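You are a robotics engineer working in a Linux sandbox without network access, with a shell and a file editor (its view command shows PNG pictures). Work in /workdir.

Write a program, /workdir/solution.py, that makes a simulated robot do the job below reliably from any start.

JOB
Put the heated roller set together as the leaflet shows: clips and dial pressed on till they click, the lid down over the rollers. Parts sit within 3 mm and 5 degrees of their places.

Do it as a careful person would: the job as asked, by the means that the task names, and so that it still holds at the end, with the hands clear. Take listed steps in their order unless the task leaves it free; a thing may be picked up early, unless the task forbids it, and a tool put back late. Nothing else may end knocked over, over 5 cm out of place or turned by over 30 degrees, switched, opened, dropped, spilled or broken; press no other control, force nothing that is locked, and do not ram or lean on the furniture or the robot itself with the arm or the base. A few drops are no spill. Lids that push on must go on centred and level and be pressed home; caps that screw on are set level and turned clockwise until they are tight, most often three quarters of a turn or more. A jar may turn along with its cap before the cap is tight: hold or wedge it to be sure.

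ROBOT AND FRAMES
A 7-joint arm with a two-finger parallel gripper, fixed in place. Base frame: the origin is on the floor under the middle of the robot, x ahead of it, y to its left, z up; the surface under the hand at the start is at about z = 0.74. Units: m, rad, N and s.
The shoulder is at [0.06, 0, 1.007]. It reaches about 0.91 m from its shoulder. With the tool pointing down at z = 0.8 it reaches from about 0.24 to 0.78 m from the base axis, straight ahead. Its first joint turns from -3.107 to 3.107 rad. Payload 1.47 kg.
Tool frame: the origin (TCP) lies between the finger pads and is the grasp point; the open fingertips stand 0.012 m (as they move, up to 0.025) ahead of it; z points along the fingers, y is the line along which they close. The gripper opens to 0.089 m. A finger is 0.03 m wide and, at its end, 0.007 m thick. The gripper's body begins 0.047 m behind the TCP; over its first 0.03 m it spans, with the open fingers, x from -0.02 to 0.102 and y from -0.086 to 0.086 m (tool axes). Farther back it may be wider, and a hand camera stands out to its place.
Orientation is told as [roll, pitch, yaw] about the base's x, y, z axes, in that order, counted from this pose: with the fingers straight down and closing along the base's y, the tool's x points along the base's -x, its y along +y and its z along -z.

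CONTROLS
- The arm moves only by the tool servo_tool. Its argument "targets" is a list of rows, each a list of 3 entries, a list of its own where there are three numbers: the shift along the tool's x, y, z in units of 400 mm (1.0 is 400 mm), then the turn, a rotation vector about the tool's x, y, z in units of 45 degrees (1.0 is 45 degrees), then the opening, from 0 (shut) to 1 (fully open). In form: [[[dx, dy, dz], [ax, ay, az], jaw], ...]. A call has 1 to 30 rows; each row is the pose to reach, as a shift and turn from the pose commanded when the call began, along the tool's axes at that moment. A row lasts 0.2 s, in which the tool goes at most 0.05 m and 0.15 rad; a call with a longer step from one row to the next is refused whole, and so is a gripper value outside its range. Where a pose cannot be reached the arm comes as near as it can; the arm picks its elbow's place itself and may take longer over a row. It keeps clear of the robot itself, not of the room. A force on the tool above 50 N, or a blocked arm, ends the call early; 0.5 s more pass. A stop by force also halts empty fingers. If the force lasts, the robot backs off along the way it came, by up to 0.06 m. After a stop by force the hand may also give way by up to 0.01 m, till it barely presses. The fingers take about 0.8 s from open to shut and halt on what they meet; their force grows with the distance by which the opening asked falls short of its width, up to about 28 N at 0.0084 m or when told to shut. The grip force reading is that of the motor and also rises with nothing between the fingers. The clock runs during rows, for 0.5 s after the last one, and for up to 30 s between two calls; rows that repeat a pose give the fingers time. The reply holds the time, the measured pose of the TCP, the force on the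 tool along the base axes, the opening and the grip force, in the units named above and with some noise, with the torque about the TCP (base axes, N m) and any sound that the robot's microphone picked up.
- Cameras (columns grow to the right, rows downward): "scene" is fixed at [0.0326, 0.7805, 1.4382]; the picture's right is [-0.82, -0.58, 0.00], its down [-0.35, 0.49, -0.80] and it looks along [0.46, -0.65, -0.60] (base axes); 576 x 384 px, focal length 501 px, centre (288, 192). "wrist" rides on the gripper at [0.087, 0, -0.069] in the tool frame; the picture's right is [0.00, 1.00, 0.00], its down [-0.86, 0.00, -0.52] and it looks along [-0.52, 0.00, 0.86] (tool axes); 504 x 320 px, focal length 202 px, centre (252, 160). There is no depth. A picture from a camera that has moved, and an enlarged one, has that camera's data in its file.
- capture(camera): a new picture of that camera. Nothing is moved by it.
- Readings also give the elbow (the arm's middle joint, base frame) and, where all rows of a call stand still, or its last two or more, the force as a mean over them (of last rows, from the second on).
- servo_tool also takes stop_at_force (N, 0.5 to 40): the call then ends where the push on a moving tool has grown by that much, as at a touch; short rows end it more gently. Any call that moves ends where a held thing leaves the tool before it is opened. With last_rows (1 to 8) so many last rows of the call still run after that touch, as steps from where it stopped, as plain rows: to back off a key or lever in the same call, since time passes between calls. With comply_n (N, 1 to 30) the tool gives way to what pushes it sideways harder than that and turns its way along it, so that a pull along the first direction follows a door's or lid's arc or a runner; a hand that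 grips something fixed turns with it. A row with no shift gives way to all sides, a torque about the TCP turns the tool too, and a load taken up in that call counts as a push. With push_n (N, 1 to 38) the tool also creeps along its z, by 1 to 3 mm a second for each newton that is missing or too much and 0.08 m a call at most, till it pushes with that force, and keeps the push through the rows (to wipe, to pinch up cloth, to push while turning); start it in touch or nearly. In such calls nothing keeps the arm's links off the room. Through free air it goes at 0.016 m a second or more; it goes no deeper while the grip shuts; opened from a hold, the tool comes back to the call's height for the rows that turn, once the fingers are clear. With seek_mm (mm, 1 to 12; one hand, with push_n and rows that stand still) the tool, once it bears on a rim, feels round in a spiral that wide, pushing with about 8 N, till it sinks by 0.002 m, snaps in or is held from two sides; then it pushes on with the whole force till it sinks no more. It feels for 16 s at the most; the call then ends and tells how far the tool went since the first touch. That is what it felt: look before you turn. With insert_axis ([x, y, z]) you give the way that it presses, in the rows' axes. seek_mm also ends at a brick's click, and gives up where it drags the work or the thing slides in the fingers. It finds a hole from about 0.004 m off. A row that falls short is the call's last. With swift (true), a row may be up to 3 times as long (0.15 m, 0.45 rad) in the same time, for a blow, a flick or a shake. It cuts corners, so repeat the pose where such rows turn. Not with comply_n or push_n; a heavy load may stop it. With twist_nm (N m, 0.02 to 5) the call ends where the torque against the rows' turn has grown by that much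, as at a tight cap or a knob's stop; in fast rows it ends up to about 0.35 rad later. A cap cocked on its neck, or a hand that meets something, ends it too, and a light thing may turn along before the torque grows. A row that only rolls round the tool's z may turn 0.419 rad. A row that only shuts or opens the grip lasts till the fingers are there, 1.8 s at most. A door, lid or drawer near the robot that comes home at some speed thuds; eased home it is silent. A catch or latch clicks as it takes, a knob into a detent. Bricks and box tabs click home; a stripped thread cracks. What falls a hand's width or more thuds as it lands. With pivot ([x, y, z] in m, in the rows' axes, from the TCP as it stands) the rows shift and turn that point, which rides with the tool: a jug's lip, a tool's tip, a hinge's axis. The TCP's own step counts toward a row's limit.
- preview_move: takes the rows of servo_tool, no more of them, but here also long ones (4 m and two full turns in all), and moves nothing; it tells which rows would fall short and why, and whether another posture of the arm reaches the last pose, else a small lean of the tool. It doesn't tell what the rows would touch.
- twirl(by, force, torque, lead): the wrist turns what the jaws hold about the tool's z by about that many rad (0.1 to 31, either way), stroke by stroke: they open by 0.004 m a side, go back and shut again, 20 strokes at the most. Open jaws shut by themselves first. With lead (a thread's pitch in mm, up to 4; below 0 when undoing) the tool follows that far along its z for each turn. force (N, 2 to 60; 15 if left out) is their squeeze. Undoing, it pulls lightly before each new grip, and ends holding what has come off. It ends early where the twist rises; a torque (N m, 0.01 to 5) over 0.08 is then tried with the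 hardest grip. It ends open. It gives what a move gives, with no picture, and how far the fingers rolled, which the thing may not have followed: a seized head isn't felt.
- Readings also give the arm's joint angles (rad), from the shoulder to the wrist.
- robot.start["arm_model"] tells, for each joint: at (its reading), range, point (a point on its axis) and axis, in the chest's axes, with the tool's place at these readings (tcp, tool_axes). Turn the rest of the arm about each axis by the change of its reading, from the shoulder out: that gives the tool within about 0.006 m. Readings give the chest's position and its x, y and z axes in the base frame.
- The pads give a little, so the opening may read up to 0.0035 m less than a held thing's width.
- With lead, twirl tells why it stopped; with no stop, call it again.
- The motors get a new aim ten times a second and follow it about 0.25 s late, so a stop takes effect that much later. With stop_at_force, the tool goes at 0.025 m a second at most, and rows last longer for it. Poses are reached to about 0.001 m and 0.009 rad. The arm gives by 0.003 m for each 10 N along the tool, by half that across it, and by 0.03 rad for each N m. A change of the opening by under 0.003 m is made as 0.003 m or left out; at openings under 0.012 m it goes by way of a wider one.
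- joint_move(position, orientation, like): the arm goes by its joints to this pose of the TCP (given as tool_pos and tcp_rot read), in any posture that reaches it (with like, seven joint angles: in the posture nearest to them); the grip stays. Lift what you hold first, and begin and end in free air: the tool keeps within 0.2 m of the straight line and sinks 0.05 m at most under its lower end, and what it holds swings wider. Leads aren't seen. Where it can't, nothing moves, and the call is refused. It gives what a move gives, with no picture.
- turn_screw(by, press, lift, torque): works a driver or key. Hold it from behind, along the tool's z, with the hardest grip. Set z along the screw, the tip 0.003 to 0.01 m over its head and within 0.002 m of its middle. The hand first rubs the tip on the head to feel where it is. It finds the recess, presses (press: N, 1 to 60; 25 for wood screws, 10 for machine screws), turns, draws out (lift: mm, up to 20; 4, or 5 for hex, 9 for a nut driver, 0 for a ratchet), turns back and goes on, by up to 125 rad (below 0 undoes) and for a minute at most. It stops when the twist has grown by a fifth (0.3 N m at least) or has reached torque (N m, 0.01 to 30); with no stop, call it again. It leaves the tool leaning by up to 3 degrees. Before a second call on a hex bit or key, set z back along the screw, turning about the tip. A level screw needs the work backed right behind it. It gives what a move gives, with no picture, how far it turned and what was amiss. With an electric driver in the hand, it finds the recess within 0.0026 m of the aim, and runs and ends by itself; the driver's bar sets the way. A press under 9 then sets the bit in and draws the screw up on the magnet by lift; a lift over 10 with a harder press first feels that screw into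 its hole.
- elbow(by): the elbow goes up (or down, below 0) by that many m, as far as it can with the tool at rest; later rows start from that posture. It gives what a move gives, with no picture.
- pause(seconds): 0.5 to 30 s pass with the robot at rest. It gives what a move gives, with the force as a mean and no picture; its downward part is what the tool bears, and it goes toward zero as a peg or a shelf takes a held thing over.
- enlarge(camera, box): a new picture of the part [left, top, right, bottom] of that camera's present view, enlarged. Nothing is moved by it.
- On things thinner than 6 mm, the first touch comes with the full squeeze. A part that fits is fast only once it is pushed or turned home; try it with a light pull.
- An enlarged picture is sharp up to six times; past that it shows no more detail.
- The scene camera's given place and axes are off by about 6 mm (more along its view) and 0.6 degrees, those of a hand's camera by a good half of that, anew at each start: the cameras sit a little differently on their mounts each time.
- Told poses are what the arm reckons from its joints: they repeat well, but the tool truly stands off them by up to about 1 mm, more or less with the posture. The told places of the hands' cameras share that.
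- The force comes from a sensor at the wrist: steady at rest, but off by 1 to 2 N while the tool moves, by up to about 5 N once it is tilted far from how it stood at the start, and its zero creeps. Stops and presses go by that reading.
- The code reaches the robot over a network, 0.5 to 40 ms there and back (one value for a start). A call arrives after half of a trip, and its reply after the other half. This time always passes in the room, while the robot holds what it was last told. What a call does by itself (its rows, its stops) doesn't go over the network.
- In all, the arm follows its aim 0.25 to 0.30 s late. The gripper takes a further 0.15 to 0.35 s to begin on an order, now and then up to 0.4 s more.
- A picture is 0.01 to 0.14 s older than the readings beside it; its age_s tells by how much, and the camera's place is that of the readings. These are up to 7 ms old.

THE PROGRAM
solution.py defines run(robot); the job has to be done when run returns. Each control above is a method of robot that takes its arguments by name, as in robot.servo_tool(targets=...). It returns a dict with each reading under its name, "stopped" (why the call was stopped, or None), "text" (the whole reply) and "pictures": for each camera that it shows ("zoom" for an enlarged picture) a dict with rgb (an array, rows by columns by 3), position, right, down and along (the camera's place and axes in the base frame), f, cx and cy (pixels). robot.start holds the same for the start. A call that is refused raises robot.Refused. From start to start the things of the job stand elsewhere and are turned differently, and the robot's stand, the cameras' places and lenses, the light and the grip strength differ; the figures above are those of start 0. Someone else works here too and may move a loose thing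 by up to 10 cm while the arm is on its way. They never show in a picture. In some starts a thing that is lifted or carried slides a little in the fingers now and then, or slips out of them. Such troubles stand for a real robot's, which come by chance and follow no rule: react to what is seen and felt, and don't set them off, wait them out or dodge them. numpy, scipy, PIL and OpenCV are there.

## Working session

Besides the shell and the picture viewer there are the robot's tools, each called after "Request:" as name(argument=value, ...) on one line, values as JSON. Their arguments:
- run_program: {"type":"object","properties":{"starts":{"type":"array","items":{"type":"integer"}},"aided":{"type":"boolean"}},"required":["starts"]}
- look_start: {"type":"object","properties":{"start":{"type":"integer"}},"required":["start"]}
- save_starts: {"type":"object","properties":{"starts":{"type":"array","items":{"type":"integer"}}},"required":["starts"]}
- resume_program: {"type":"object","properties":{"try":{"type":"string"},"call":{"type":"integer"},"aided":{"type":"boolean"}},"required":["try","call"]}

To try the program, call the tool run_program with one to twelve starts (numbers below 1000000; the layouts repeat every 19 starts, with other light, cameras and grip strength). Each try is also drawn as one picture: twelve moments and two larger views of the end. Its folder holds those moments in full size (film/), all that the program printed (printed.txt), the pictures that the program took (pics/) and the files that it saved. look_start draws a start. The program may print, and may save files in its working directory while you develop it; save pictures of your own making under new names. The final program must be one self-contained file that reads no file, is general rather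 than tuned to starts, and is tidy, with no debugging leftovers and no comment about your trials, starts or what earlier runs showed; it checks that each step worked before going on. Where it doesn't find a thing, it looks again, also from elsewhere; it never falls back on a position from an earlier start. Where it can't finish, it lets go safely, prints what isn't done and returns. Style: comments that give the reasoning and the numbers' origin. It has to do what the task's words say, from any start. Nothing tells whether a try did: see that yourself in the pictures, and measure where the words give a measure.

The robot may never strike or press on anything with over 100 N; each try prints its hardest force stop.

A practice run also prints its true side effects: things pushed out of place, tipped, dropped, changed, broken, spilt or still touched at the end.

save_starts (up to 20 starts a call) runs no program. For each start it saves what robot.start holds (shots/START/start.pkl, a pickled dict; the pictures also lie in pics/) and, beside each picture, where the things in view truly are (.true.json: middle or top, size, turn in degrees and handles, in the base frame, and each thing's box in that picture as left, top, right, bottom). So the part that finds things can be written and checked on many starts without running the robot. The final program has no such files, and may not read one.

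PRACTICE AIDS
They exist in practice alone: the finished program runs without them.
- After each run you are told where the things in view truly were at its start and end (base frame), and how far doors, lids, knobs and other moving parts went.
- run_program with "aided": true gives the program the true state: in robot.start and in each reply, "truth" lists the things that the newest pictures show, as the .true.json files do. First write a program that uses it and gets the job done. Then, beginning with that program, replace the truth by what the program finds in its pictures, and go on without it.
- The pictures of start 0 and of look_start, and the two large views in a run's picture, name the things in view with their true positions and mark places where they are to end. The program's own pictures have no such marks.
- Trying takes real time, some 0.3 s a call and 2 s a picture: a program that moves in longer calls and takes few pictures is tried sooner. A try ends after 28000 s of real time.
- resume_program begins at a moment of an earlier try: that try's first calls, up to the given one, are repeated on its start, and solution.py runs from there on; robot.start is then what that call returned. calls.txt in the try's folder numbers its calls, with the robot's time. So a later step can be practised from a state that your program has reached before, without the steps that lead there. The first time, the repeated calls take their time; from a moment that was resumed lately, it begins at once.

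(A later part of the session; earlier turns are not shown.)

View /workdir/pics/a.png

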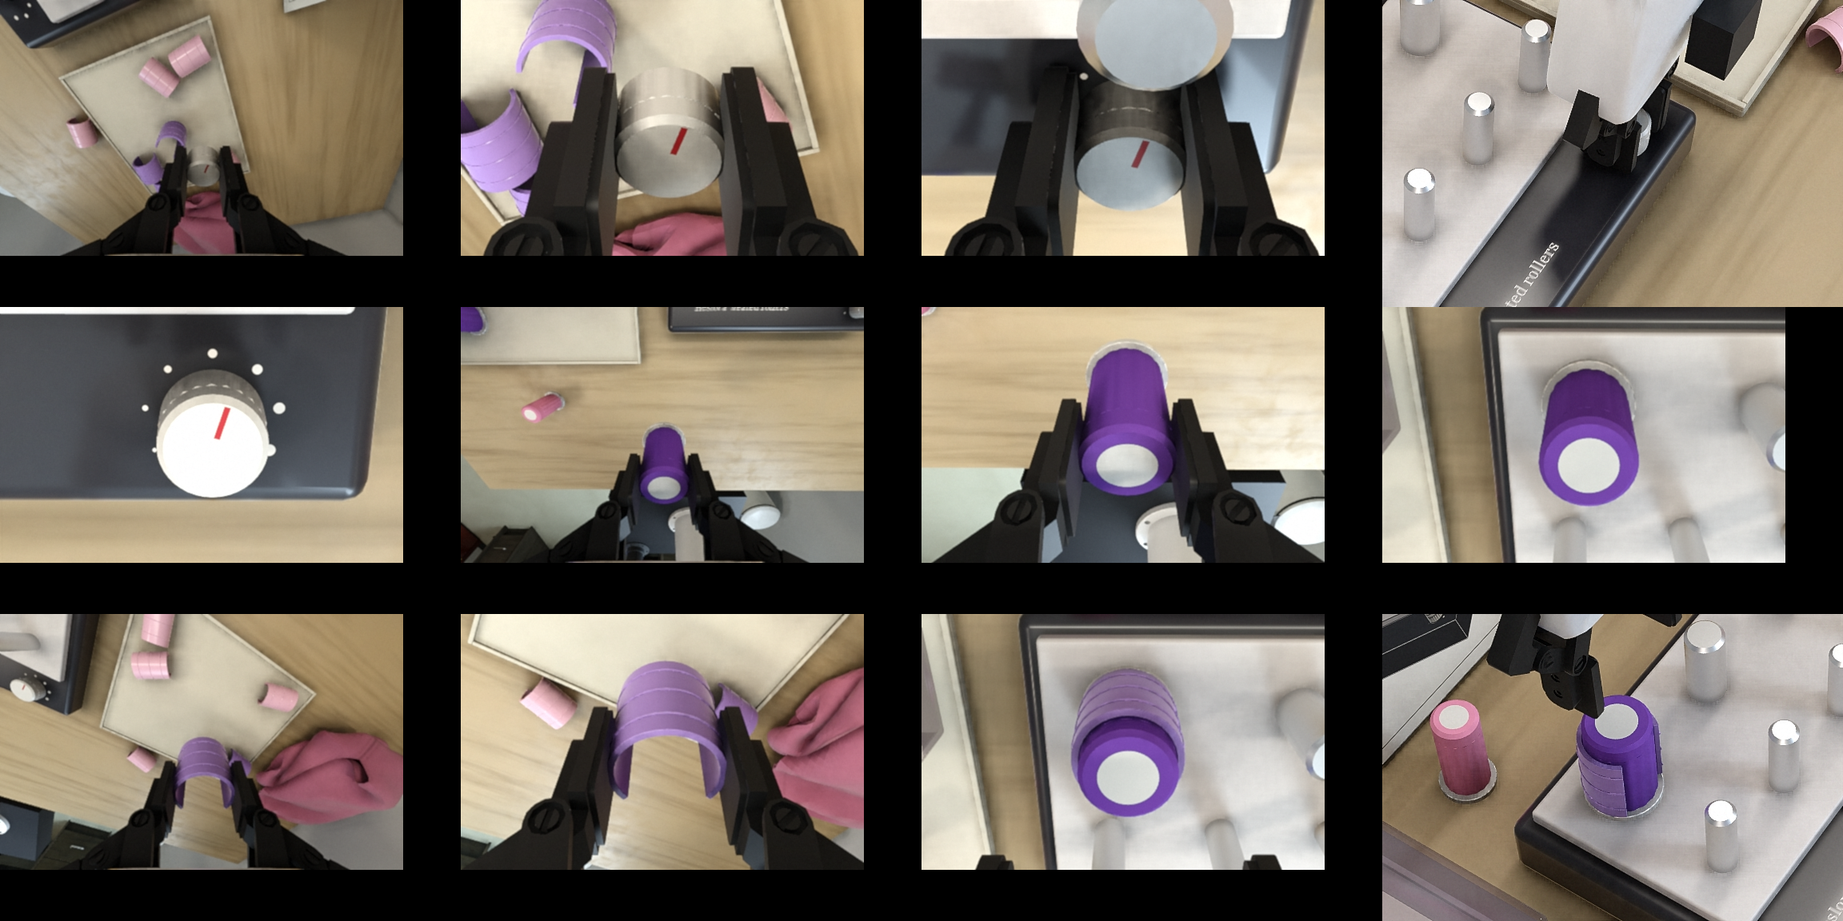

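```bash
cd /workdir
mkdir -p src; cat > src/10_head.py <<'EOF'
"""Put the heated roller set together as its leaflet shows."""
import itertools

import cv2
import numpy as np
from scipy.optimize import least_squares
from scipy.spatial.transform import Rotation

rad = np.radians
UP = np.array([0.0, 0.0, 1.0])


class Trouble(Exception):
    """A step did not go as planned; the caller looks again and starts the step anew."""


# ---------------------------------------------------------------- poses

def unit(v):
    return v / np.maximum(np.linalg.norm(v, axis=-1, keepdims=True), 1e-12)


def turn(v):
    """Rotation matrix of a rotation vector."""
    x, y, z = v
    a = np.sqrt(x * x + y * y + z * z)
    if a < 1e-12:
        return np.eye(3)
    K = np.array([[0, -z, y], [z, 0, -x], [-y, x, 0]]) / a
    return np.eye(3) + np.sin(a) * K + (1 - np.cos(a)) * K @ K


def turn_of(R):
    return Rotation.from_matrix(R).as_rotvec()


def yawed(a):
    return turn((0, 0, a))


def wrap(a):
    return (a + np.pi) % (2 * np.pi) - np.pi


class Pose:
    """A rigid motion: pose(points) carries points over, a @ b chains two."""

    def __init__(self, p=(0, 0, 0), R=None):
        self.p = np.array(p, float)
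        self.R = np.eye(3) if R is None else R

    def __call__(self, points):
        return np.asarray(points) @ self.R.T + self.p

    def __matmul__(self, other):
        return Pose(self(other.p), self.R @ other.R)

    def inv(self):
        return Pose(-self.R.T @ self.p, self.R.T)

    def local(self, points):
        return (np.asarray(points) - self.p) @ self.R

    def shifted(self, by):
        return Pose(self.p + by, self.R)

    def raised(self, by):
        return self.shifted(by * UP)

    @property
    def yaw(self):
        return np.arctan2(self.R[1, 0], self.R[0, 0])


def tool_axes(azimuth, lean):
    """The tool with its camera toward the azimuth, the fingers leaning that way (camera on top) by lean."""
    return yawed(azimuth) @ turn((0, -lean, 0)) @ np.diag([1.0, -1.0, -1.0])
EOF
cat > src/20_arm.py <<'EOF'


# ---------------------------------------------------------------- the arm

FULL_OPENING = 0.089
TOOL_AT_ZERO = np.diag([-1.0, 1.0, -1.0])       # the tool's axes at roll = pitch = yaw = 0
CAMERA = Pose((0.087, 0, -0.069),               # the hand camera on the tool: columns right, down, along
              np.array([[0, -0.8544, -0.5196], [1, 0, 0], [0, -0.5196, 0.8544]]))
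LOOK_DOWN = np.arctan2(0.5196, 0.8544)          # the lean at which that camera looks straight down


class Kinematics:
    """The arm model that the robot gives at the start."""

    def __init__(self, start):
        model = start["arm_model"]
        chest = Pose(start["chest position"], np.array(start["chest axes"]).T)
        self.at = np.array(model["at"])
        self.low, self.high = np.array(model["range"]).T
        self.points = chest(model["point"])
        self.axes = unit(np.array(model["axis"]) @ chest.R.T)
        self.tool = chest @ Pose(model["tcp"], Rotation.from_matrix(np.array(model["tool_axes"]).T).as_matrix())
        self.shoulder = self.points[1]

    def forward(self, q):
        """The tool's pose, and a point on each joint's axis with that axis."""
        R, t = np.eye(3), np.zeros(3)
        points, axes = np.empty((7, 3)), np.empty((7, 3))
        for i in range(7):
            points[i], axes[i] = R @ self.points[i] + t, R @ self.axes[i]
            R = R @ turn(self.axes[i] * (q[i] - self.at[i]))
            t = points[i] - R @ self.points[i]
        return Pose(t, R) @ self.tool, points, axes

    def stretch(self, tool):
        """Least distance from shoulder to wrist joint, which lies 0.247 m behind the TCP and 0.076 m aside."""
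        d = tool.local(self.shoulder) + (0, 0, 0.247)
        return np.hypot(np.hypot(d[0], d[1]) - 0.076, d[2])

    def reaches(self, tool):
        """Upper arm and forearm add up to 0.649 m; the rest is kept so that the elbow never locks."""
        return self.stretch(tool) < 0.640

    def solve(self, tool, seed=None):
        """Joint angles for a tool pose, elbow up and clear of the joints' ends, or None."""
        if not self.reaches(tool):
            return None
        if seed is None:
            wrist = tool((0, 0, -0.247)) - self.shoulder
            seed = np.array([np.arctan2(wrist[1], wrist[0]), 0.2, 0, 1.8, 0, 1.2, 0])
            roll = turn_of(self.forward(seed)[0].R.T @ tool.R)[2]
            seed[6] = np.clip(roll, -2.7, 2.7)
        q = np.array(seed, float)
        for step in range(70):
            now, points, axes = self.forward(q)
            miss = np.r_[tool.p - now.p, 0.3 * turn_of(tool.R @ now.R.T)]
            if step > 5 and np.linalg.norm(miss) < 3e-4:
                return q
            J = np.vstack([np.cross(axes, now.p - points).T, 0.3 * axes.T])
            back = J.T @ np.linalg.inv(J @ J.T + 1e-4 * np.eye(6))
            dq = back @ miss
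            if step < 15:                       # the spare freedom goes into keeping the elbow on top
                dq += (np.eye(7) - back @ J)[:, 2] * -q[2]
            q = np.clip(q + dq * min(1, 0.4 / max(np.abs(dq).max(), 1e-9)), self.low + 0.25, self.high - 0.25)
        return None


class Arm:
    """Moves in base-frame poses, on top of the robot's rows."""

    def __init__(self, robot):
        self.robot = robot
        self.kin = Kinematics(robot.start)
        self.note(robot.start)
        self.aim = self.pose                    # rows count from the pose last commanded, not the one read
        self.jaw = self.opening

    def note(self, reply):
        self.reply = reply
        self.pose = Pose(reply["tool_pos"], Rotation.from_euler("xyz", reply["tcp_rot"]).as_matrix() @ TOOL_AT_ZERO)
        self.q = np.array(reply["joint angles"])
        self.opening = reply["opening"]
        self.force = np.array(reply.get("mean force", reply["ft_force"]))
        self.stopped = reply["stopped"]
        self.heard = str(reply.get("heard", ""))

    def follow(self, poses, jaw=None, **options):
        """Run through the poses, one a row. False if the robot stopped on the way."""
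        if jaw is not None:
            self.jaw = float(np.clip(jaw, 0, FULL_OPENING))
        for first in range(0, len(poses), 30):
            batch = poses[first:first + 30]
            steps = [self.aim.inv() @ pose for pose in batch]
            rows = [[(s.p / 0.4).tolist(), (turn_of(s.R) / rad(45)).tolist(), self.jaw / FULL_OPENING] for s in steps]
            self.note(self.robot.servo_tool(targets=rows, **options))
            self.aim = self.pose if self.stopped else batch[-1]
            if self.stopped:
                return False
        return True

    def line(self, goal, step=0.04, start=None):
        """Rows on the straight way to the goal, within the limits of 0.05 m and 0.15 rad a row."""
        start = start or self.aim
        spin = turn_of(start.R.T @ goal.R)
        n = int(max(1, np.ceil(np.linalg.norm(goal.p - start.p) / step), np.ceil(np.linalg.norm(spin) / 0.13)))
        return [Pose(start.p + (goal.p - start.p) * k / n, start.R @ turn(spin * k / n)) for k in range(1, n + 1)]

    def move(self, goal, step=0.04, rest=0, **options):
        return self.follow(self.line(goal, step) + [goal] * rest, **options)

    def grip(self, opening):
        self.follow([self.aim], jaw=opening)

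    def swing(self, goal, q):
        """Go by the joints, into the posture q."""
        angles = Rotation.from_matrix(goal.R @ TOOL_AT_ZERO).as_euler("xyz")
        self.note(self.robot.joint_move(position=goal.p.tolist(), orientation=angles.tolist(), like=q.tolist()))
        self.aim = self.pose if self.stopped else goal
        return not self.stopped
EOF
cat > src/30_view.py <<'EOF'


# ---------------------------------------------------------------- pictures

class View:
    """A picture with its camera. Pixel coordinates are array indices."""

    def __init__(self, rgb, told, f, centre, mount, opening):
        self.rgb, self.told, self.f, self.centre, self.opening = rgb, told, f, np.array(centre), opening
        self.size = np.array(rgb.shape[1::-1])
        self.remount(mount)

    def remount(self, mount):
        self.camera = self.told @ mount
        self.tool = self.told @ CAMERA.inv()

    def project(self, points):
        d = self.camera.local(points)
        return self.centre + self.f * d[..., :2] / np.maximum(d[..., 2:], 1e-3)

    def onto(self, pixels, z):
        """Where the pixels' rays meet the level z."""
        xy = (np.asarray(pixels, float) - self.centre) / self.f
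        rays = np.concatenate([xy, np.ones_like(xy[..., :1])], -1) @ self.camera.R.T
        return self.camera.p + rays * (z - self.camera.p[2]) / np.minimum(rays[..., 2:], -1e-3)

    def inside(self, pixels, rim=0):
        return ((pixels >= rim) & (pixels <= self.size - 1 - rim)).all(-1)

    def scale(self, point):
        """Pixels to a metre at that point."""
        return self.f / max(self.camera.local(point)[2], 1e-3)


class Eye:
    """The hand camera."""

    def __init__(self, arm):
        self.arm = arm
        self.mount = Pose()                     # how the camera truly sits, from where it is told to
        first = arm.robot.start["pictures"]["wrist"]
        self.f, self.centre = first["f"], np.array([first["cx"], first["cy"]])
        self.size = np.array(first["rgb"].shape[1::-1])

    def view(self, rgb, picture):
        axes = Rotation.from_matrix(np.array([picture["right"], picture["down"], picture["along"]]).T).as_matrix()
        return View(rgb, Pose(picture["position"], axes), picture["f"], (picture["cx"] - 0.5, picture["cy"] - 0.5),
                    self.mount, self.arm.opening)

    def enlarged(self, corner, size):
        box = [int(v) for v in np.r_[corner, corner + size]]
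        return self.arm.robot.enlarge(camera="wrist", box=box)["pictures"]["zoom"]

    def whole(self):
        picture = self.arm.robot.capture(camera="wrist")["pictures"]["wrist"]
        return self.view(picture["rgb"], picture)

    def doubled(self):
        """The whole field at twice the resolution, from four enlargements."""
        half = self.size // 2
        tiles = [[self.enlarged(half * (i, j), half) for i in (0, 1)] for j in (0, 1)]
        return self.view(np.vstack([np.hstack([t["rgb"] for t in row]) for row in tiles]), tiles[0][0])

    def close(self, points):
        """The largest enlargement (sharp up to six times) that holds the points."""
        d = (self.arm.pose @ CAMERA @ self.mount).local(points)
        pixels = np.clip(self.centre + self.f * d[:, :2] / np.maximum(d[:, 2:], 1e-3), 0, self.size)
        low, high = pixels.min(0), pixels.max(0)
        size = np.round(self.size * np.clip(((high - low) / self.size).max(), 1 / 6, 1))
        picture = self.enlarged(np.round(np.clip((low + high - size) / 2, 0, self.size - size)), size)
        return self.view(picture["rgb"], picture)


def cube(centre, half):
    return np.asarray(centre) + np.array(list(itertools.product((-1, 1), repeat=3))) * half


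def looking_at(point, distance, azimuth, lean):
    """The tool pose that has the point in the middle of the hand camera's picture."""
    R = tool_axes(azimuth, lean)
    return Pose(point - R @ CAMERA((0, 0, distance)), R)
EOF
cat > exp_data.py <<'EOF'

import pickle, time
def dump(v): return dict(rgb=v.rgb,p=v.told.p,R=v.told.R,f=v.f,c=v.centre,o=v.opening)
def run(robot):
    truth={}
    class Spy:
        start=robot.start; Refused=robot.Refused
        def __getattr__(s,n):
            def f(**k):
                r=getattr(robot,n)(**k)
                for t in r.get('truth') or []: truth[(t['name'],tuple(t['centre']))]=t
                return r
            return f
    arm=Arm(Spy()); eye=Eye(arm); out=dict(survey=[],dots=[])
    def go(T):
        q=arm.kin.solve(T)
        if q is None: print('noik'); return False
        try: return arm.swing(T,q)
        except robot.Refused as e: print(e); return False
    for x,y,lean in ((0.50,-0.42,25),(0.62,-0.15,38),(0.50,0.12,25),(0.62,0.38,38)):
        R=tool_axes(np.arctan2(y,x)*0.3,rad(lean))
        if go(Pose(np.array([x,y,1.14])-R@CAMERA.p,R)): out['survey'].append(dump(eye.doubled()))
    w=[t for t in truth.values() if t['name']=='roller warmer'][0]
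    sp=Pose(w['centre'],yawed(rad(w['yaw'])))((0.085,-0.0715,-0.007))
    az=np.arctan2(sp[1],sp[0])
    for a,lean,d in ((0,31,0.19),(0,52,0.22),(100,12,0.22),(-100,12,0.22),(0,31,0.30)):
        if go(looking_at(sp,d,az+rad(a),rad(lean))): out['dots'].append(dump(eye.close(cube(sp,(0.03,0.03,0)))))
    if robot.start['tool_pos'][1]==0.2672:
        T=arm.aim
        for k in range(8):
            G=T.shifted([(0.01,0,0),(0,0.01,0),(0,0,-0.02),(0,0,-0.021),(0,0,-0.021),(0.0005,0,-0.021),(0.001,0,-0.021),(0.05,0,0)][k])
            arm.move(G,rest=k%2); print(np.round((arm.pose.p-G.p)*1000,1),np.round(turn_of(G.R.T@arm.pose.R)*1000))
    arm.grip(0); print('grip',arm.reply['grip_force'])
    out['truth']=list(truth.values())
    pickle.dump(out,open('data.pkl','wb'))
EOF
cat src/[123]*.py exp_data.py > solution.py
```

```text
(no output)
```

Request:
run_program(starts=[0,20,21,22,23,24,25,26,27,28], aided=true)

```text
start 0: the program ran to its end; ended at 33 s after 37 calls; force stops 0; side effects: none; picture: runs/009_start0/film.png
truly, at the start (base frame, m): roller warmer middle [0.609, 0.107, 0.786], turned -92.0 degrees; large roller middle [0.495, 0.504, 0.778], turned 72.0 degrees; large roller middle [0.372, 0.289, 0.77], turned -129.0 degrees; large roller middle [0.585, 0.361, 0.778], turned 69.0 degrees; small roller middle [0.432, 0.394, 0.77], turned 29.0 degrees; small roller middle [0.472, 0.22, 0.77], turned 22.0 degrees; small roller middle [0.582, 0.482, 0.778], turned -44.0 degrees; small roller middle [0.765, 0.21, 0.77], turned 72.0 degrees; warmer lid middle [0.7, 0.395, 0.799], turned -90.0 degrees; large roller clip middle [0.348, -0.181, 0.757], turned -33.0 degrees; large roller clip middle [0.408, -0.305, 0.757],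 turned 49.0 degrees; large roller clip middle [0.674, -0.195, 0.765], turned 29.0 degrees; small roller clip middle [0.458, -0.178, 0.753], turned -138.0 degrees; small roller clip middle [0.598, -0.108, 0.761], turned -72.0 degrees; small roller clip middle [0.659, -0.137, 0.761], turned -168.0 degrees; small roller clip middle [0.667, -0.095, 0.761], turned 105.0 degrees
truly, at the end (base frame, m): roller warmer middle [0.609, 0.107, 0.786], turned -92.0 degrees; large roller middle [0.495, 0.504, 0.778], turned 72.0 degrees; large roller middle [0.372, 0.289, 0.77], turned -129.0 degrees; large roller middle [0.585, 0.361, 0.778], turned 69.0 degrees; small roller middle [0.432, 0.394, 0.77], turned 29.0 degrees; small roller middle [0.472, 0.22, 0.77], turned 22.0 degrees; small roller middle [0.582, 0.482, 0.778], turned -44.0 degrees; small roller middle [0.765, 0.21, 0.77], turned 72.0 degrees; warmer lid middle [0.7, 0.395, 0.799], turned -90.0 degrees; large roller clip middle [0.348, -0.181, 0.757], turned -33.0 degrees; large roller clip middle [0.408, -0.305, 0.757], turned 49.0 degrees; large roller clip middle [0.674, -0.195, 0.765], turned 29.0 degrees; small roller clip middle [0.458, -0.178, 0.753], turned -138.0 degrees; small roller clip middle [0.598, -0.108, 0.761], turned -72.0 degrees; small roller clip middle [0.659, -0.137, 0.761], turned -168.0 degrees; small roller clip middle [0.667, -0.095, 0.761], turned 105.0 degrees
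noik
[ 0.2 -0.3 -0.6] [ 3. -3. -1.]
[-0.1 -0.1 -0.4] [ 3. -3. -1.]
[-0.8 -0.2 -0.4] [ 5. -3. -1.]
[-0.4 -0.2 -0.2] [ 3. -3. -1.]
[-0.4 -0.1 -0.1] [ 3. -3. -1.]
[-0.9 -0.1 -0.2] [ 3. -3. -1.]
[ 0.1 -0.1 -0.3] [ 3. -3. -1.]
[ 0.2 -0.3 -0.1] [ 3. -3. -1.]
grip 22.9

start 20: the program ran to its end; ended at 27 s after 29 calls; force stops 0; side effects: none; picture: runs/009_start20/film.png
truly, at the start (base frame, m): roller warmer middle [0.605, -0.055, 0.786], turned -90.0 degrees; large roller middle [0.528, 0.327, 0.778], turned 175.0 degrees; large roller middle [0.415, 0.075, 0.77], turned -124.0 degrees; large roller middle [0.585, 0.245, 0.778], turned -90.0 degrees; small roller middle [0.411, 0.262, 0.77], turned 171.0 degrees; small roller middle [0.562, 0.173, 0.778], turned -82.0 degrees; small roller middle [0.582, 0.32, 0.778], turned -90.0 degrees; small roller middle [0.757, 0.043, 0.77], turned -140.0 degrees; warmer lid middle [0.7, 0.245, 0.799], turned -90.0 degrees; large roller clip middle [0.54, -0.399, 0.765], turned 176.0 degrees; large roller clip middle [0.55, -0.45, 0.765], turned -10.0 degrees; large roller clip middle [0.613, -0.348, 0.77], turned -60.0 degrees; small roller clip middle [0.468, -0.299, 0.753], turned -21.0 degrees; small roller clip middle [0.678, -0.249, 0.761], turned 101.0 degrees; small roller clip middle [0.681, -0.433, 0.761], turned -165.0 degrees; small roller clip middle [0.631, -0.26, 0.761], turned -149.0 degrees
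truly, at the end (base frame, m): roller warmer middle [0.605, -0.055, 0.786], turned -90.0 degrees; large roller middle [0.528, 0.327, 0.778], turned 175.0 degrees; large roller middle [0.415, 0.075, 0.77], turned -124.0 degrees; large roller middle [0.585, 0.245, 0.778], turned -90.0 degrees; small roller middle [0.411, 0.262, 0.77], turned 171.0 degrees; small roller middle [0.562, 0.173, 0.778], turned -82.0 degrees; small roller middle [0.582, 0.32, 0.778], turned -90.0 degrees; small roller middle [0.757, 0.043, 0.77], turned -140.0 degrees; warmer lid middle [0.7, 0.245, 0.799], turned -90.0 degrees; large roller clip middle [0.54, -0.399, 0.765], turned 176.0 degrees; large roller clip middle [0.55, -0.45, 0.765], turned -10.0 degrees; large roller clip middle [0.613, -0.348, 0.77], turned -60.0 degrees; small roller clip middle [0.468, -0.299, 0.753], turned -21.0 degrees; small roller clip middle [0.678, -0.249, 0.761], turned 101.0 degrees; small roller clip middle [0.681, -0.433, 0.761], turned -165.0 degrees; small roller clip middle [0.631, -0.26, 0.761], turned -149.0 degrees
noik
grip 21.8

start 21: the program ran to its end; ended at 25 s after 29 calls; force stops 0; side effects: none; picture: runs/009_start21/film.png
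truly, at the start (base frame, m): roller warmer middle [0.637, 0.037, 0.786], turned -88.0 degrees; large roller middle [0.515, 0.44, 0.778], turned -90.0 degrees; large roller middle [0.525, 0.26, 0.778], turned -160.0 degrees; large roller middle [0.532, 0.359, 0.778], turned -112.0 degrees; small roller middle [0.453, 0.386, 0.77], turned 80.0 degrees; small roller middle [0.473, 0.181, 0.77], turned 90.0 degrees; small roller middle [0.582, 0.42, 0.778], turned -90.0 degrees; small roller middle [0.583, 0.273, 0.778], turned -90.0 degrees; warmer lid middle [0.7, 0.345, 0.799], turned -90.0 degrees; large roller clip middle [0.576, -0.362, 0.765], turned -162.0 degrees; large roller clip middle [0.446, -0.262, 0.757], turned -43.0 degrees; large roller clip middle [0.689, -0.349, 0.765], turned 160.0 degrees; small roller clip middle [0.545, -0.261, 0.761], turned 27.0 degrees; small roller clip middle [0.695, -0.186, 0.761], turned -138.0 degrees; small roller clip middle [0.617, -0.268, 0.761], turned -24.0 degrees; small roller clip middle [0.617, -0.198, 0.77], turned -12.0 degrees
truly, at the end (base frame, m): roller warmer middle [0.637, 0.037, 0.786], turned -88.0 degrees; large roller middle [0.515, 0.44, 0.778], turned -90.0 degrees; large roller middle [0.525, 0.26, 0.778], turned -160.0 degrees; large roller middle [0.532, 0.359, 0.778], turned -112.0 degrees; small roller middle [0.453, 0.386, 0.77], turned 80.0 degrees; small roller middle [0.473, 0.181, 0.77], turned 90.0 degrees; small roller middle [0.582, 0.42, 0.778], turned -90.0 degrees; small roller middle [0.583, 0.273, 0.778], turned -90.0 degrees; warmer lid middle [0.7, 0.345, 0.799], turned -90.0 degrees; large roller clip middle [0.576, -0.362, 0.765], turned -162.0 degrees; large roller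 clip middle [0.446, -0.262, 0.757], turned -43.0 degrees; large roller clip middle [0.689, -0.349, 0.765], turned 160.0 degrees; small roller clip middle [0.545, -0.261, 0.761], turned 27.0 degrees; small roller clip middle [0.695, -0.186, 0.761], turned -138.0 degrees; small roller clip middle [0.617, -0.268, 0.761], turned -24.0 degrees; small roller clip middle [0.617, -0.198, 0.77], turned -12.0 degrees
noik
grip 19.5

start 22: the program ran to its end; ended at 18 s after 27 calls; force stops 0; side effects: none; picture: runs/009_start22/film.png
truly, at the start (base frame, m): roller warmer middle [0.71, 0.041, 0.786], turned 83.0 degrees; large roller middle [0.565, 0.44, 0.778], turned -90.0 degrees; large roller middle [0.433, 0.182, 0.77], turned 72.0 degrees; large roller middle [0.635, 0.345, 0.778], turned -90.0 degrees; small roller middle [0.416, 0.356, 0.77], turned 39.0 degrees; small roller middle [0.548, 0.278, 0.778], turned -49.0 degrees; small roller middle [0.632, 0.42, 0.778], turned -90.0 degrees; small roller middle [0.633, 0.273, 0.778], turned -90.0 degrees; warmer lid middle [0.75, 0.345, 0.799], turned -90.0 degrees; large roller clip middle [0.515, -0.356, 0.757], turned -31.0 degrees; large roller clip middle [0.601, -0.266, 0.765], turned -139.0 degrees; large roller clip middle [0.729, -0.191, 0.765], turned 64.0 degrees; small roller clip middle [0.521, -0.266, 0.753], turned 2.0 degrees; small roller clip middle [0.662, -0.347, 0.761], turned 147.0 degrees; small roller clip middle [0.716, -0.362, 0.761], turned 40.0 degrees; small roller clip middle [0.672, -0.142, 0.761], turned 74.0 degrees
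truly, at the end (base frame, m): roller warmer middle [0.71, 0.041, 0.786], turned 83.0 degrees; large roller middle [0.565, 0.44, 0.778], turned -90.0 degrees; large roller middle [0.433, 0.182, 0.77], turned 72.0 degrees; large roller middle [0.635, 0.345, 0.778], turned -90.0 degrees; small roller middle [0.416, 0.356, 0.77], turned 39.0 degrees; small roller middle [0.548, 0.278, 0.778], turned -49.0 degrees; small roller middle [0.632, 0.42, 0.778], turned -90.0 degrees; small roller middle [0.633, 0.273, 0.778], turned -90.0 degrees; warmer lid middle [0.75, 0.345, 0.799], turned -90.0 degrees; large roller clip middle [0.515, -0.356, 0.757], turned -31.0 degrees; large roller clip middle [0.601, -0.266, 0.765], turned -139.0 degrees; large roller clip middle [0.729, -0.191, 0.765], turned 64.0 degrees; small roller clip middle [0.521, -0.266, 0.753], turned 2.0 degrees; small roller clip middle [0.662, -0.347, 0.761], turned 147.0 degrees; small roller clip middle [0.716, -0.362, 0.761], turned 40.0 degrees; small roller clip middle [0.672, -0.142, 0.761], turned 74.0 degrees
noik
noik
grip 23.0

start 23: the program ran to its end; ended at 26 s after 31 calls; force stops 0; side effects: none; picture: runs/009_start23/film.png
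truly, at the start (base frame, m): roller warmer middle [0.703, -0.018, 0.786], turned -89.0 degrees; large roller middle [0.615, 0.39, 0.778], turned -90.0 degrees; large roller middle [0.489, 0.229, 0.77], turned -12.0 degrees; large roller middle [0.685, 0.295, 0.778], turned -90.0 degrees; small roller middle [0.61, 0.325, 0.778], turned -90.0 degrees; small roller middle [0.657, 0.211, 0.778], turned 49.0 degrees; small roller middle [0.682, 0.37, 0.778], turned -90.0 degrees; small roller middle [0.855, 0.097, 0.77], turned -31.0 degrees; warmer lid middle [0.8, 0.295, 0.799], turned -90.0 degrees; large roller clip middle [0.451, -0.298, 0.757], turned 173.0 degrees; large roller clip middle [0.559, -0.338, 0.757], turned -132.0 degrees; large roller clip middle [0.713, -0.298, 0.77], turned -60.0 degrees; small roller clip middle [0.563, -0.253, 0.753], turned 151.0 degrees; small roller clip middle [0.645, -0.203, 0.77], turned -110.0 degrees; small roller clip middle [0.684, -0.39, 0.761], turned -167.0 degrees; small roller clip middle [0.727, -0.243, 0.761], turned 4.0 degrees
truly, at the end (base frame, m): roller warmer middle [0.703, -0.018, 0.786], turned -89.0 degrees; large roller middle [0.615, 0.39, 0.778], turned -90.0 degrees; large roller middle [0.489, 0.229, 0.77], turned -12.0 degrees; large roller middle [0.685, 0.295, 0.778], turned -90.0 degrees; small roller middle [0.61, 0.325, 0.778], turned -90.0 degrees; small roller middle [0.657, 0.211, 0.778], turned 49.0 degrees; small roller middle [0.682, 0.37, 0.778], turned -90.0 degrees; small roller middle [0.855, 0.097, 0.77], turned -31.0 degrees; warmer lid middle [0.8, 0.295, 0.799], turned -90.0 degrees; large roller clip middle [0.451, -0.298, 0.757], turned 173.0 degrees; large roller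 clip middle [0.559, -0.338, 0.757], turned -132.0 degrees; large roller clip middle [0.713, -0.298, 0.77], turned -60.0 degrees; small roller clip middle [0.563, -0.253, 0.753], turned 151.0 degrees; small roller clip middle [0.645, -0.203, 0.77], turned -110.0 degrees; small roller clip middle [0.684, -0.39, 0.761], turned -167.0 degrees; small roller clip middle [0.727, -0.243, 0.761], turned 4.0 degrees
grip 20.0

start 24: the program ran to its end; ended at 27 s after 31 calls; force stops 0; side effects: none; picture: runs/009_start24/film.png
truly, at the start (base frame, m): roller warmer middle [0.668, 0.094, 0.786], turned -4.0 degrees; large roller middle [0.565, 0.49, 0.778], turned -92.0 degrees; large roller middle [0.437, 0.323, 0.77], turned 7.0 degrees; large roller middle [0.632, 0.393, 0.778], turned -92.0 degrees; small roller middle [0.367, 0.437, 0.77], turned -165.0 degrees; small roller middle [0.43, 0.245, 0.77], turned 132.0 degrees; small roller middle [0.623, 0.504, 0.778], turned -120.0 degrees; small roller middle [0.574, 0.398, 0.778], turned 145.0 degrees; warmer lid middle [0.747, 0.389, 0.799], turned -92.0 degrees; large roller clip middle [0.454, -0.284, 0.757], turned 163.0 degrees; large roller clip middle [0.471, -0.149, 0.757], turned 3.0 degrees; large roller clip middle [0.729, -0.315, 0.766], turned -85.0 degrees; small roller clip middle [0.574, -0.264, 0.761], turned 75.0 degrees; small roller clip middle [0.672, -0.261, 0.761], turned -165.0 degrees; small roller clip middle [0.652, -0.11, 0.761], turned -26.0 degrees; small roller clip middle [0.727, -0.095, 0.761], turned 103.0 degrees
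truly, at the end (base frame, m): roller warmer middle [0.668, 0.094, 0.786], turned -4.0 degrees; large roller middle [0.437, 0.323, 0.77], turned 7.0 degrees; large roller middle [0.632, 0.393, 0.778], turned -92.0 degrees; small roller middle [0.43, 0.245, 0.77], turned 132.0 degrees; small roller middle [0.574, 0.398, 0.778], turned 145.0 degrees; warmer lid middle [0.747, 0.389, 0.799], turned -92.0 degrees; large roller clip middle [0.454, -0.284, 0.757], turned 163.0 degrees; large roller clip middle [0.471, -0.149, 0.757], turned 3.0 degrees; large roller clip middle [0.729, -0.315, 0.766], turned -85.0 degrees; small roller clip middle [0.574, -0.264, 0.761], turned 75.0 degrees; small roller clip middle [0.672, -0.261, 0.761], turned -165.0 degrees; small roller clip middle [0.652, -0.11, 0.761], turned -26.0 degrees; small roller clip middle [0.727, -0.095, 0.761], turned 103.0 degrees; heat dial middle [0.646, -0.196, 0.757], turned 54.0 degrees; roller set leaflet middle [0.958, 0.096, 0.873], turned -89.0 degrees; clip board middle [0.655, -0.2, 0.745], turned -90.0 degrees
grip 22.6

start 25: the program ran to its end; ended at 25 s after 31 calls; force stops 0; side effects: none; picture: runs/009_start25/film.png
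truly, at the start (base frame, m): roller warmer middle [0.696, -0.009, 0.786], turned -90.0 degrees; large roller middle [0.545, 0.405, 0.778], turned 5.0 degrees; large roller middle [0.392, 0.14, 0.77], turned -52.0 degrees; large roller middle [0.635, 0.295, 0.778], turned -90.0 degrees; small roller middle [0.56, 0.325, 0.778], turned -90.0 degrees; small roller middle [0.546, 0.189, 0.778], turned 33.0 degrees; small roller middle [0.638, 0.356, 0.778], turned 70.0 degrees; small roller middle [0.633, 0.223, 0.778], turned -90.0 degrees; warmer lid middle [0.75, 0.295, 0.799], turned -90.0 degrees; large roller clip middle [0.604, -0.354, 0.765], turned 40.0 degrees; large roller clip middle [0.445, -0.37, 0.757], turned 79.0 degrees; large roller clip middle [0.696, -0.386, 0.765], turned 71.0 degrees; small roller clip middle [0.494, -0.283, 0.753], turned -7.0 degrees; small roller clip middle [0.594, -0.203, 0.77], turned -110.0 degrees; small roller clip middle [0.718, -0.239, 0.761], turned -131.0 degrees; small roller clip middle [0.658, -0.225, 0.77], turned -10.0 degrees
truly, at the end (base frame, m): roller warmer middle [0.618, -0.005, 0.786], turned -89.0 degrees; large roller middle [0.545, 0.405, 0.778], turned 5.0 degrees; large roller middle [0.392, 0.14, 0.77], turned -52.0 degrees; large roller middle [0.635, 0.295, 0.778], turned -90.0 degrees; small roller middle [0.56, 0.325, 0.778], turned -90.0 degrees; small roller middle [0.546, 0.189, 0.778], turned 33.0 degrees; small roller middle [0.633, 0.223, 0.778], turned -90.0 degrees; warmer lid middle [0.75, 0.295, 0.799], turned -90.0 degrees; large roller clip middle [0.604, -0.354, 0.765], turned 40.0 degrees; large roller clip middle [0.445, -0.37, 0.757], turned 79.0 degrees; large roller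 clip middle [0.696, -0.386, 0.765], turned 71.0 degrees; small roller clip middle [0.494, -0.283, 0.753], turned -7.0 degrees; small roller clip middle [0.594, -0.203, 0.77], turned -110.0 degrees; small roller clip middle [0.718, -0.239, 0.761], turned -131.0 degrees; small roller clip middle [0.658, -0.225, 0.77], turned -10.0 degrees; heat dial middle [0.69, -0.307, 0.757], turned 33.0 degrees
grip 20.5

start 26: the program ran to its end; ended at 24 s after 31 calls; force stops 0; side effects: none; picture: runs/009_start26/film.png
truly, at the start (base frame, m): roller warmer middle [0.691, -0.006, 0.786], turned -100.0 degrees; large roller middle [0.565, 0.39, 0.778], turned -90.0 degrees; large roller middle [0.551, 0.191, 0.778], turned -45.0 degrees; large roller middle [0.616, 0.308, 0.778], turned 24.0 degrees; small roller middle [0.503, 0.364, 0.77], turned -6.0 degrees; small roller middle [0.502, 0.289, 0.77], turned 15.0 degrees; small roller middle [0.632, 0.37, 0.778], turned -90.0 degrees; small roller middle [0.633, 0.223, 0.778], turned -90.0 degrees; warmer lid middle [0.75, 0.295, 0.799], turned -90.0 degrees; large roller clip middle [0.571, -0.27, 0.765], turned 175.0 degrees; large roller clip middle [0.412, -0.408, 0.757], turned -172.0 degrees; large roller clip middle [0.674, -0.188, 0.765], turned -95.0 degrees; small roller clip middle [0.586, -0.332, 0.77], turned -160.0 degrees; small roller clip middle [0.595, -0.203, 0.77], turned -110.0 degrees; small roller clip middle [0.669, -0.391, 0.761], turned 64.0 degrees; small roller clip middle [0.726, -0.32, 0.761], turned 125.0 degrees
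truly, at the end (base frame, m): roller warmer middle [0.691, -0.006, 0.786], turned -100.0 degrees; large roller middle [0.565, 0.39, 0.778], turned -90.0 degrees; large roller middle [0.551, 0.191, 0.778], turned -45.0 degrees; large roller middle [0.616, 0.308, 0.778], turned 24.0 degrees; small roller middle [0.503, 0.364, 0.77], turned -6.0 degrees; small roller middle [0.502, 0.289, 0.77], turned 15.0 degrees; small roller middle [0.632, 0.37, 0.778], turned -90.0 degrees; small roller middle [0.633, 0.223, 0.778], turned -90.0 degrees; warmer lid middle [0.75, 0.295, 0.799], turned -90.0 degrees; large roller clip middle [0.571, -0.27, 0.765], turned 175.0 degrees; large roller clip middle [0.412, -0.408, 0.757], turned -172.0 degrees; large roller clip middle [0.674, -0.188, 0.765], turned -95.0 degrees; small roller clip middle [0.586, -0.332, 0.77], turned -160.0 degrees; small roller clip middle [0.595, -0.203, 0.77], turned -110.0 degrees; small roller clip middle [0.669, -0.391, 0.761], turned 64.0 degrees; small roller clip middle [0.726, -0.32, 0.761], turned 125.0 degrees
grip 21.7

start 27: the program ran to its end; ended at 26 s after 31 calls; force stops 0; side effects: none; picture: runs/009_start27/film.png
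truly, at the start (base frame, m): roller warmer middle [0.684, 0.06, 0.786], turned 161.0 degrees; large roller middle [0.565, 0.44, 0.778], turned -90.0 degrees; large roller middle [0.434, 0.192, 0.77], turned -89.0 degrees; large roller middle [0.635, 0.345, 0.778], turned -90.0 degrees; small roller middle [0.491, 0.39, 0.77], turned -63.0 degrees; small roller middle [0.58, 0.283, 0.778], turned -153.0 degrees; small roller middle [0.638, 0.43, 0.778], turned -60.0 degrees; small roller middle [0.644, 0.246, 0.778], turned 115.0 degrees; warmer lid middle [0.75, 0.345, 0.799], turned -90.0 degrees; large roller clip middle [0.513, -0.239, 0.757], turned -138.0 degrees; large roller clip middle [0.513, -0.362, 0.757], turned 168.0 degrees; large roller clip middle [0.671, -0.237, 0.765], turned 151.0 degrees; small roller clip middle [0.586, -0.282, 0.77], turned -160.0 degrees; small roller clip middle [0.594, -0.153, 0.77], turned -110.0 degrees; small roller clip middle [0.734, -0.291, 0.761], turned -21.0 degrees; small roller clip middle [0.658, -0.175, 0.77], turned -10.0 degrees
truly, at the end (base frame, m): roller warmer middle [0.684, 0.06, 0.786], turned 161.0 degrees; large roller middle [0.565, 0.44, 0.778], turned -90.0 degrees; large roller middle [0.434, 0.192, 0.77], turned -89.0 degrees; large roller middle [0.635, 0.345, 0.778], turned -90.0 degrees; small roller middle [0.491, 0.39, 0.77], turned -63.0 degrees; small roller middle [0.58, 0.283, 0.778], turned -153.0 degrees; small roller middle [0.638, 0.43, 0.778], turned -60.0 degrees; small roller middle [0.644, 0.246, 0.778], turned 115.0 degrees; warmer lid middle [0.75, 0.345, 0.799], turned -90.0 degrees; large roller clip middle [0.513, -0.239, 0.757], turned -138.0 degrees; large roller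 clip middle [0.513, -0.362, 0.757], turned 168.0 degrees; large roller clip middle [0.671, -0.237, 0.765], turned 151.0 degrees; small roller clip middle [0.586, -0.282, 0.77], turned -160.0 degrees; small roller clip middle [0.594, -0.153, 0.77], turned -110.0 degrees; small roller clip middle [0.734, -0.291, 0.761], turned -21.0 degrees; small roller clip middle [0.658, -0.175, 0.77], turned -10.0 degrees
grip 22.2

start 28: the program ran to its end; ended at 27 s after 31 calls; force stops 0; side effects: none; picture: runs/009_start28/film.png
truly, at the start (base frame, m): roller warmer middle [0.624, -0.08, 0.786], turned -10.0 degrees; large roller middle [0.512, 0.354, 0.778], turned -77.0 degrees; large roller middle [0.343, 0.184, 0.77], turned -132.0 degrees; large roller middle [0.585, 0.245, 0.778], turned -90.0 degrees; small roller middle [0.379, 0.294, 0.77], turned 23.0 degrees; small roller middle [0.517, 0.147, 0.778], turned -90.0 degrees; small roller middle [0.582, 0.32, 0.778], turned -90.0 degrees; small roller middle [0.723, 0.083, 0.77], turned 128.0 degrees; warmer lid middle [0.7, 0.245, 0.799], turned -90.0 degrees; large roller clip middle [0.556, -0.456, 0.765], turned 136.0 degrees; large roller clip middle [0.516, -0.356, 0.765], turned 95.0 degrees; large roller clip middle [0.671, -0.456, 0.765], turned 177.0 degrees; small roller clip middle [0.333, -0.3, 0.753], turned 73.0 degrees; small roller clip middle [0.662, -0.255, 0.761], turned 90.0 degrees; small roller clip middle [0.668, -0.332, 0.761], turned -101.0 degrees; small roller clip middle [0.621, -0.25, 0.761], turned 8.0 degrees
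truly, at the end (base frame, m): roller warmer middle [0.624, -0.08, 0.786], turned -10.0 degrees; large roller middle [0.512, 0.354, 0.778], turned -77.0 degrees; large roller middle [0.343, 0.184, 0.77], turned -132.0 degrees; large roller middle [0.585, 0.245, 0.778], turned -90.0 degrees; small roller middle [0.379, 0.294, 0.77], turned 23.0 degrees; small roller middle [0.517, 0.147, 0.778], turned -90.0 degrees; small roller middle [0.723, 0.083, 0.77], turned 128.0 degrees; warmer lid middle [0.7, 0.245, 0.799], turned -90.0 degrees; large roller clip middle [0.556, -0.456, 0.765], turned 136.0 degrees; large roller clip middle [0.516, -0.356, 0.765], turned 95.0 degrees; large roller clip middle [0.671, -0.456, 0.765], turned 177.0 degrees; small roller clip middle [0.333, -0.3, 0.753], turned 73.0 degrees; small roller clip middle [0.662, -0.255, 0.761], turned 90.0 degrees; small roller clip middle [0.668, -0.332, 0.761], turned -101.0 degrees; small roller clip middle [0.621, -0.25, 0.761], turned 8.0 degrees; heat dial middle [0.616, -0.328, 0.757], turned 51.0 degrees
grip 20.3
```

```bash
cd /workdir; ls runs | tail -3
```

```text
009_start26
009_start27
009_start28
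```

```bash
cd /workdir
cat > dev.py <<'EOF'
import glob,pickle,time,sys
import numpy as np
np.set_printoptions(precision=4,suppress=True,linewidth=170)
exec(''.join(open(f).read() for f in sorted(glob.glob('/workdir/src/*.py'))))
def load(d,mount=None): return View(d['rgb'],Pose(d['p'],d['R']),d['f'],d['c'],mount or Pose(),d['o'])
def data(s):
    return pickle.load(open(sorted(glob.glob(f'/workdir/runs/*_start{s}/data.pkl'))[-1],'rb'))
def sheet(ims,cols,out='pics/a.png',scale=1):
    h=max(i.shape[0] for i in ims); w=max(i.shape[1] for i in ims); rows=-(-len(ims)//cols)
    W=np.zeros((h*rows,w*cols,3),np.uint8)
    for j,im in enumerate(ims):
        if im.ndim==2: im=np.dstack([im]*3)
        W[(j//cols)*h:(j//cols)*h+im.shape[0],(j%cols)*w:(j%cols)*w+im.shape[1]]=im
    if scale!=1: W=cv2.resize(W,None,fx=scale,fy=scale,interpolation=cv2.INTER_AREA)
    cv2.imwrite(out,W[...,::-1])
EOF
python3 - <<'EOF'
exec(open('dev.py').read())
sheet([v['rgb'] for v in data(23)['survey']],2,scale=0.8)
sheet([data(s)['survey'][k]['rgb'] for s,k in ((0,1),(20,3),(21,1),(22,3),(24,1),(25,3),(26,1),(27,3),(28,1))],3,'pics/b.png',0.5)
EOF
```

```text
(no output)
```

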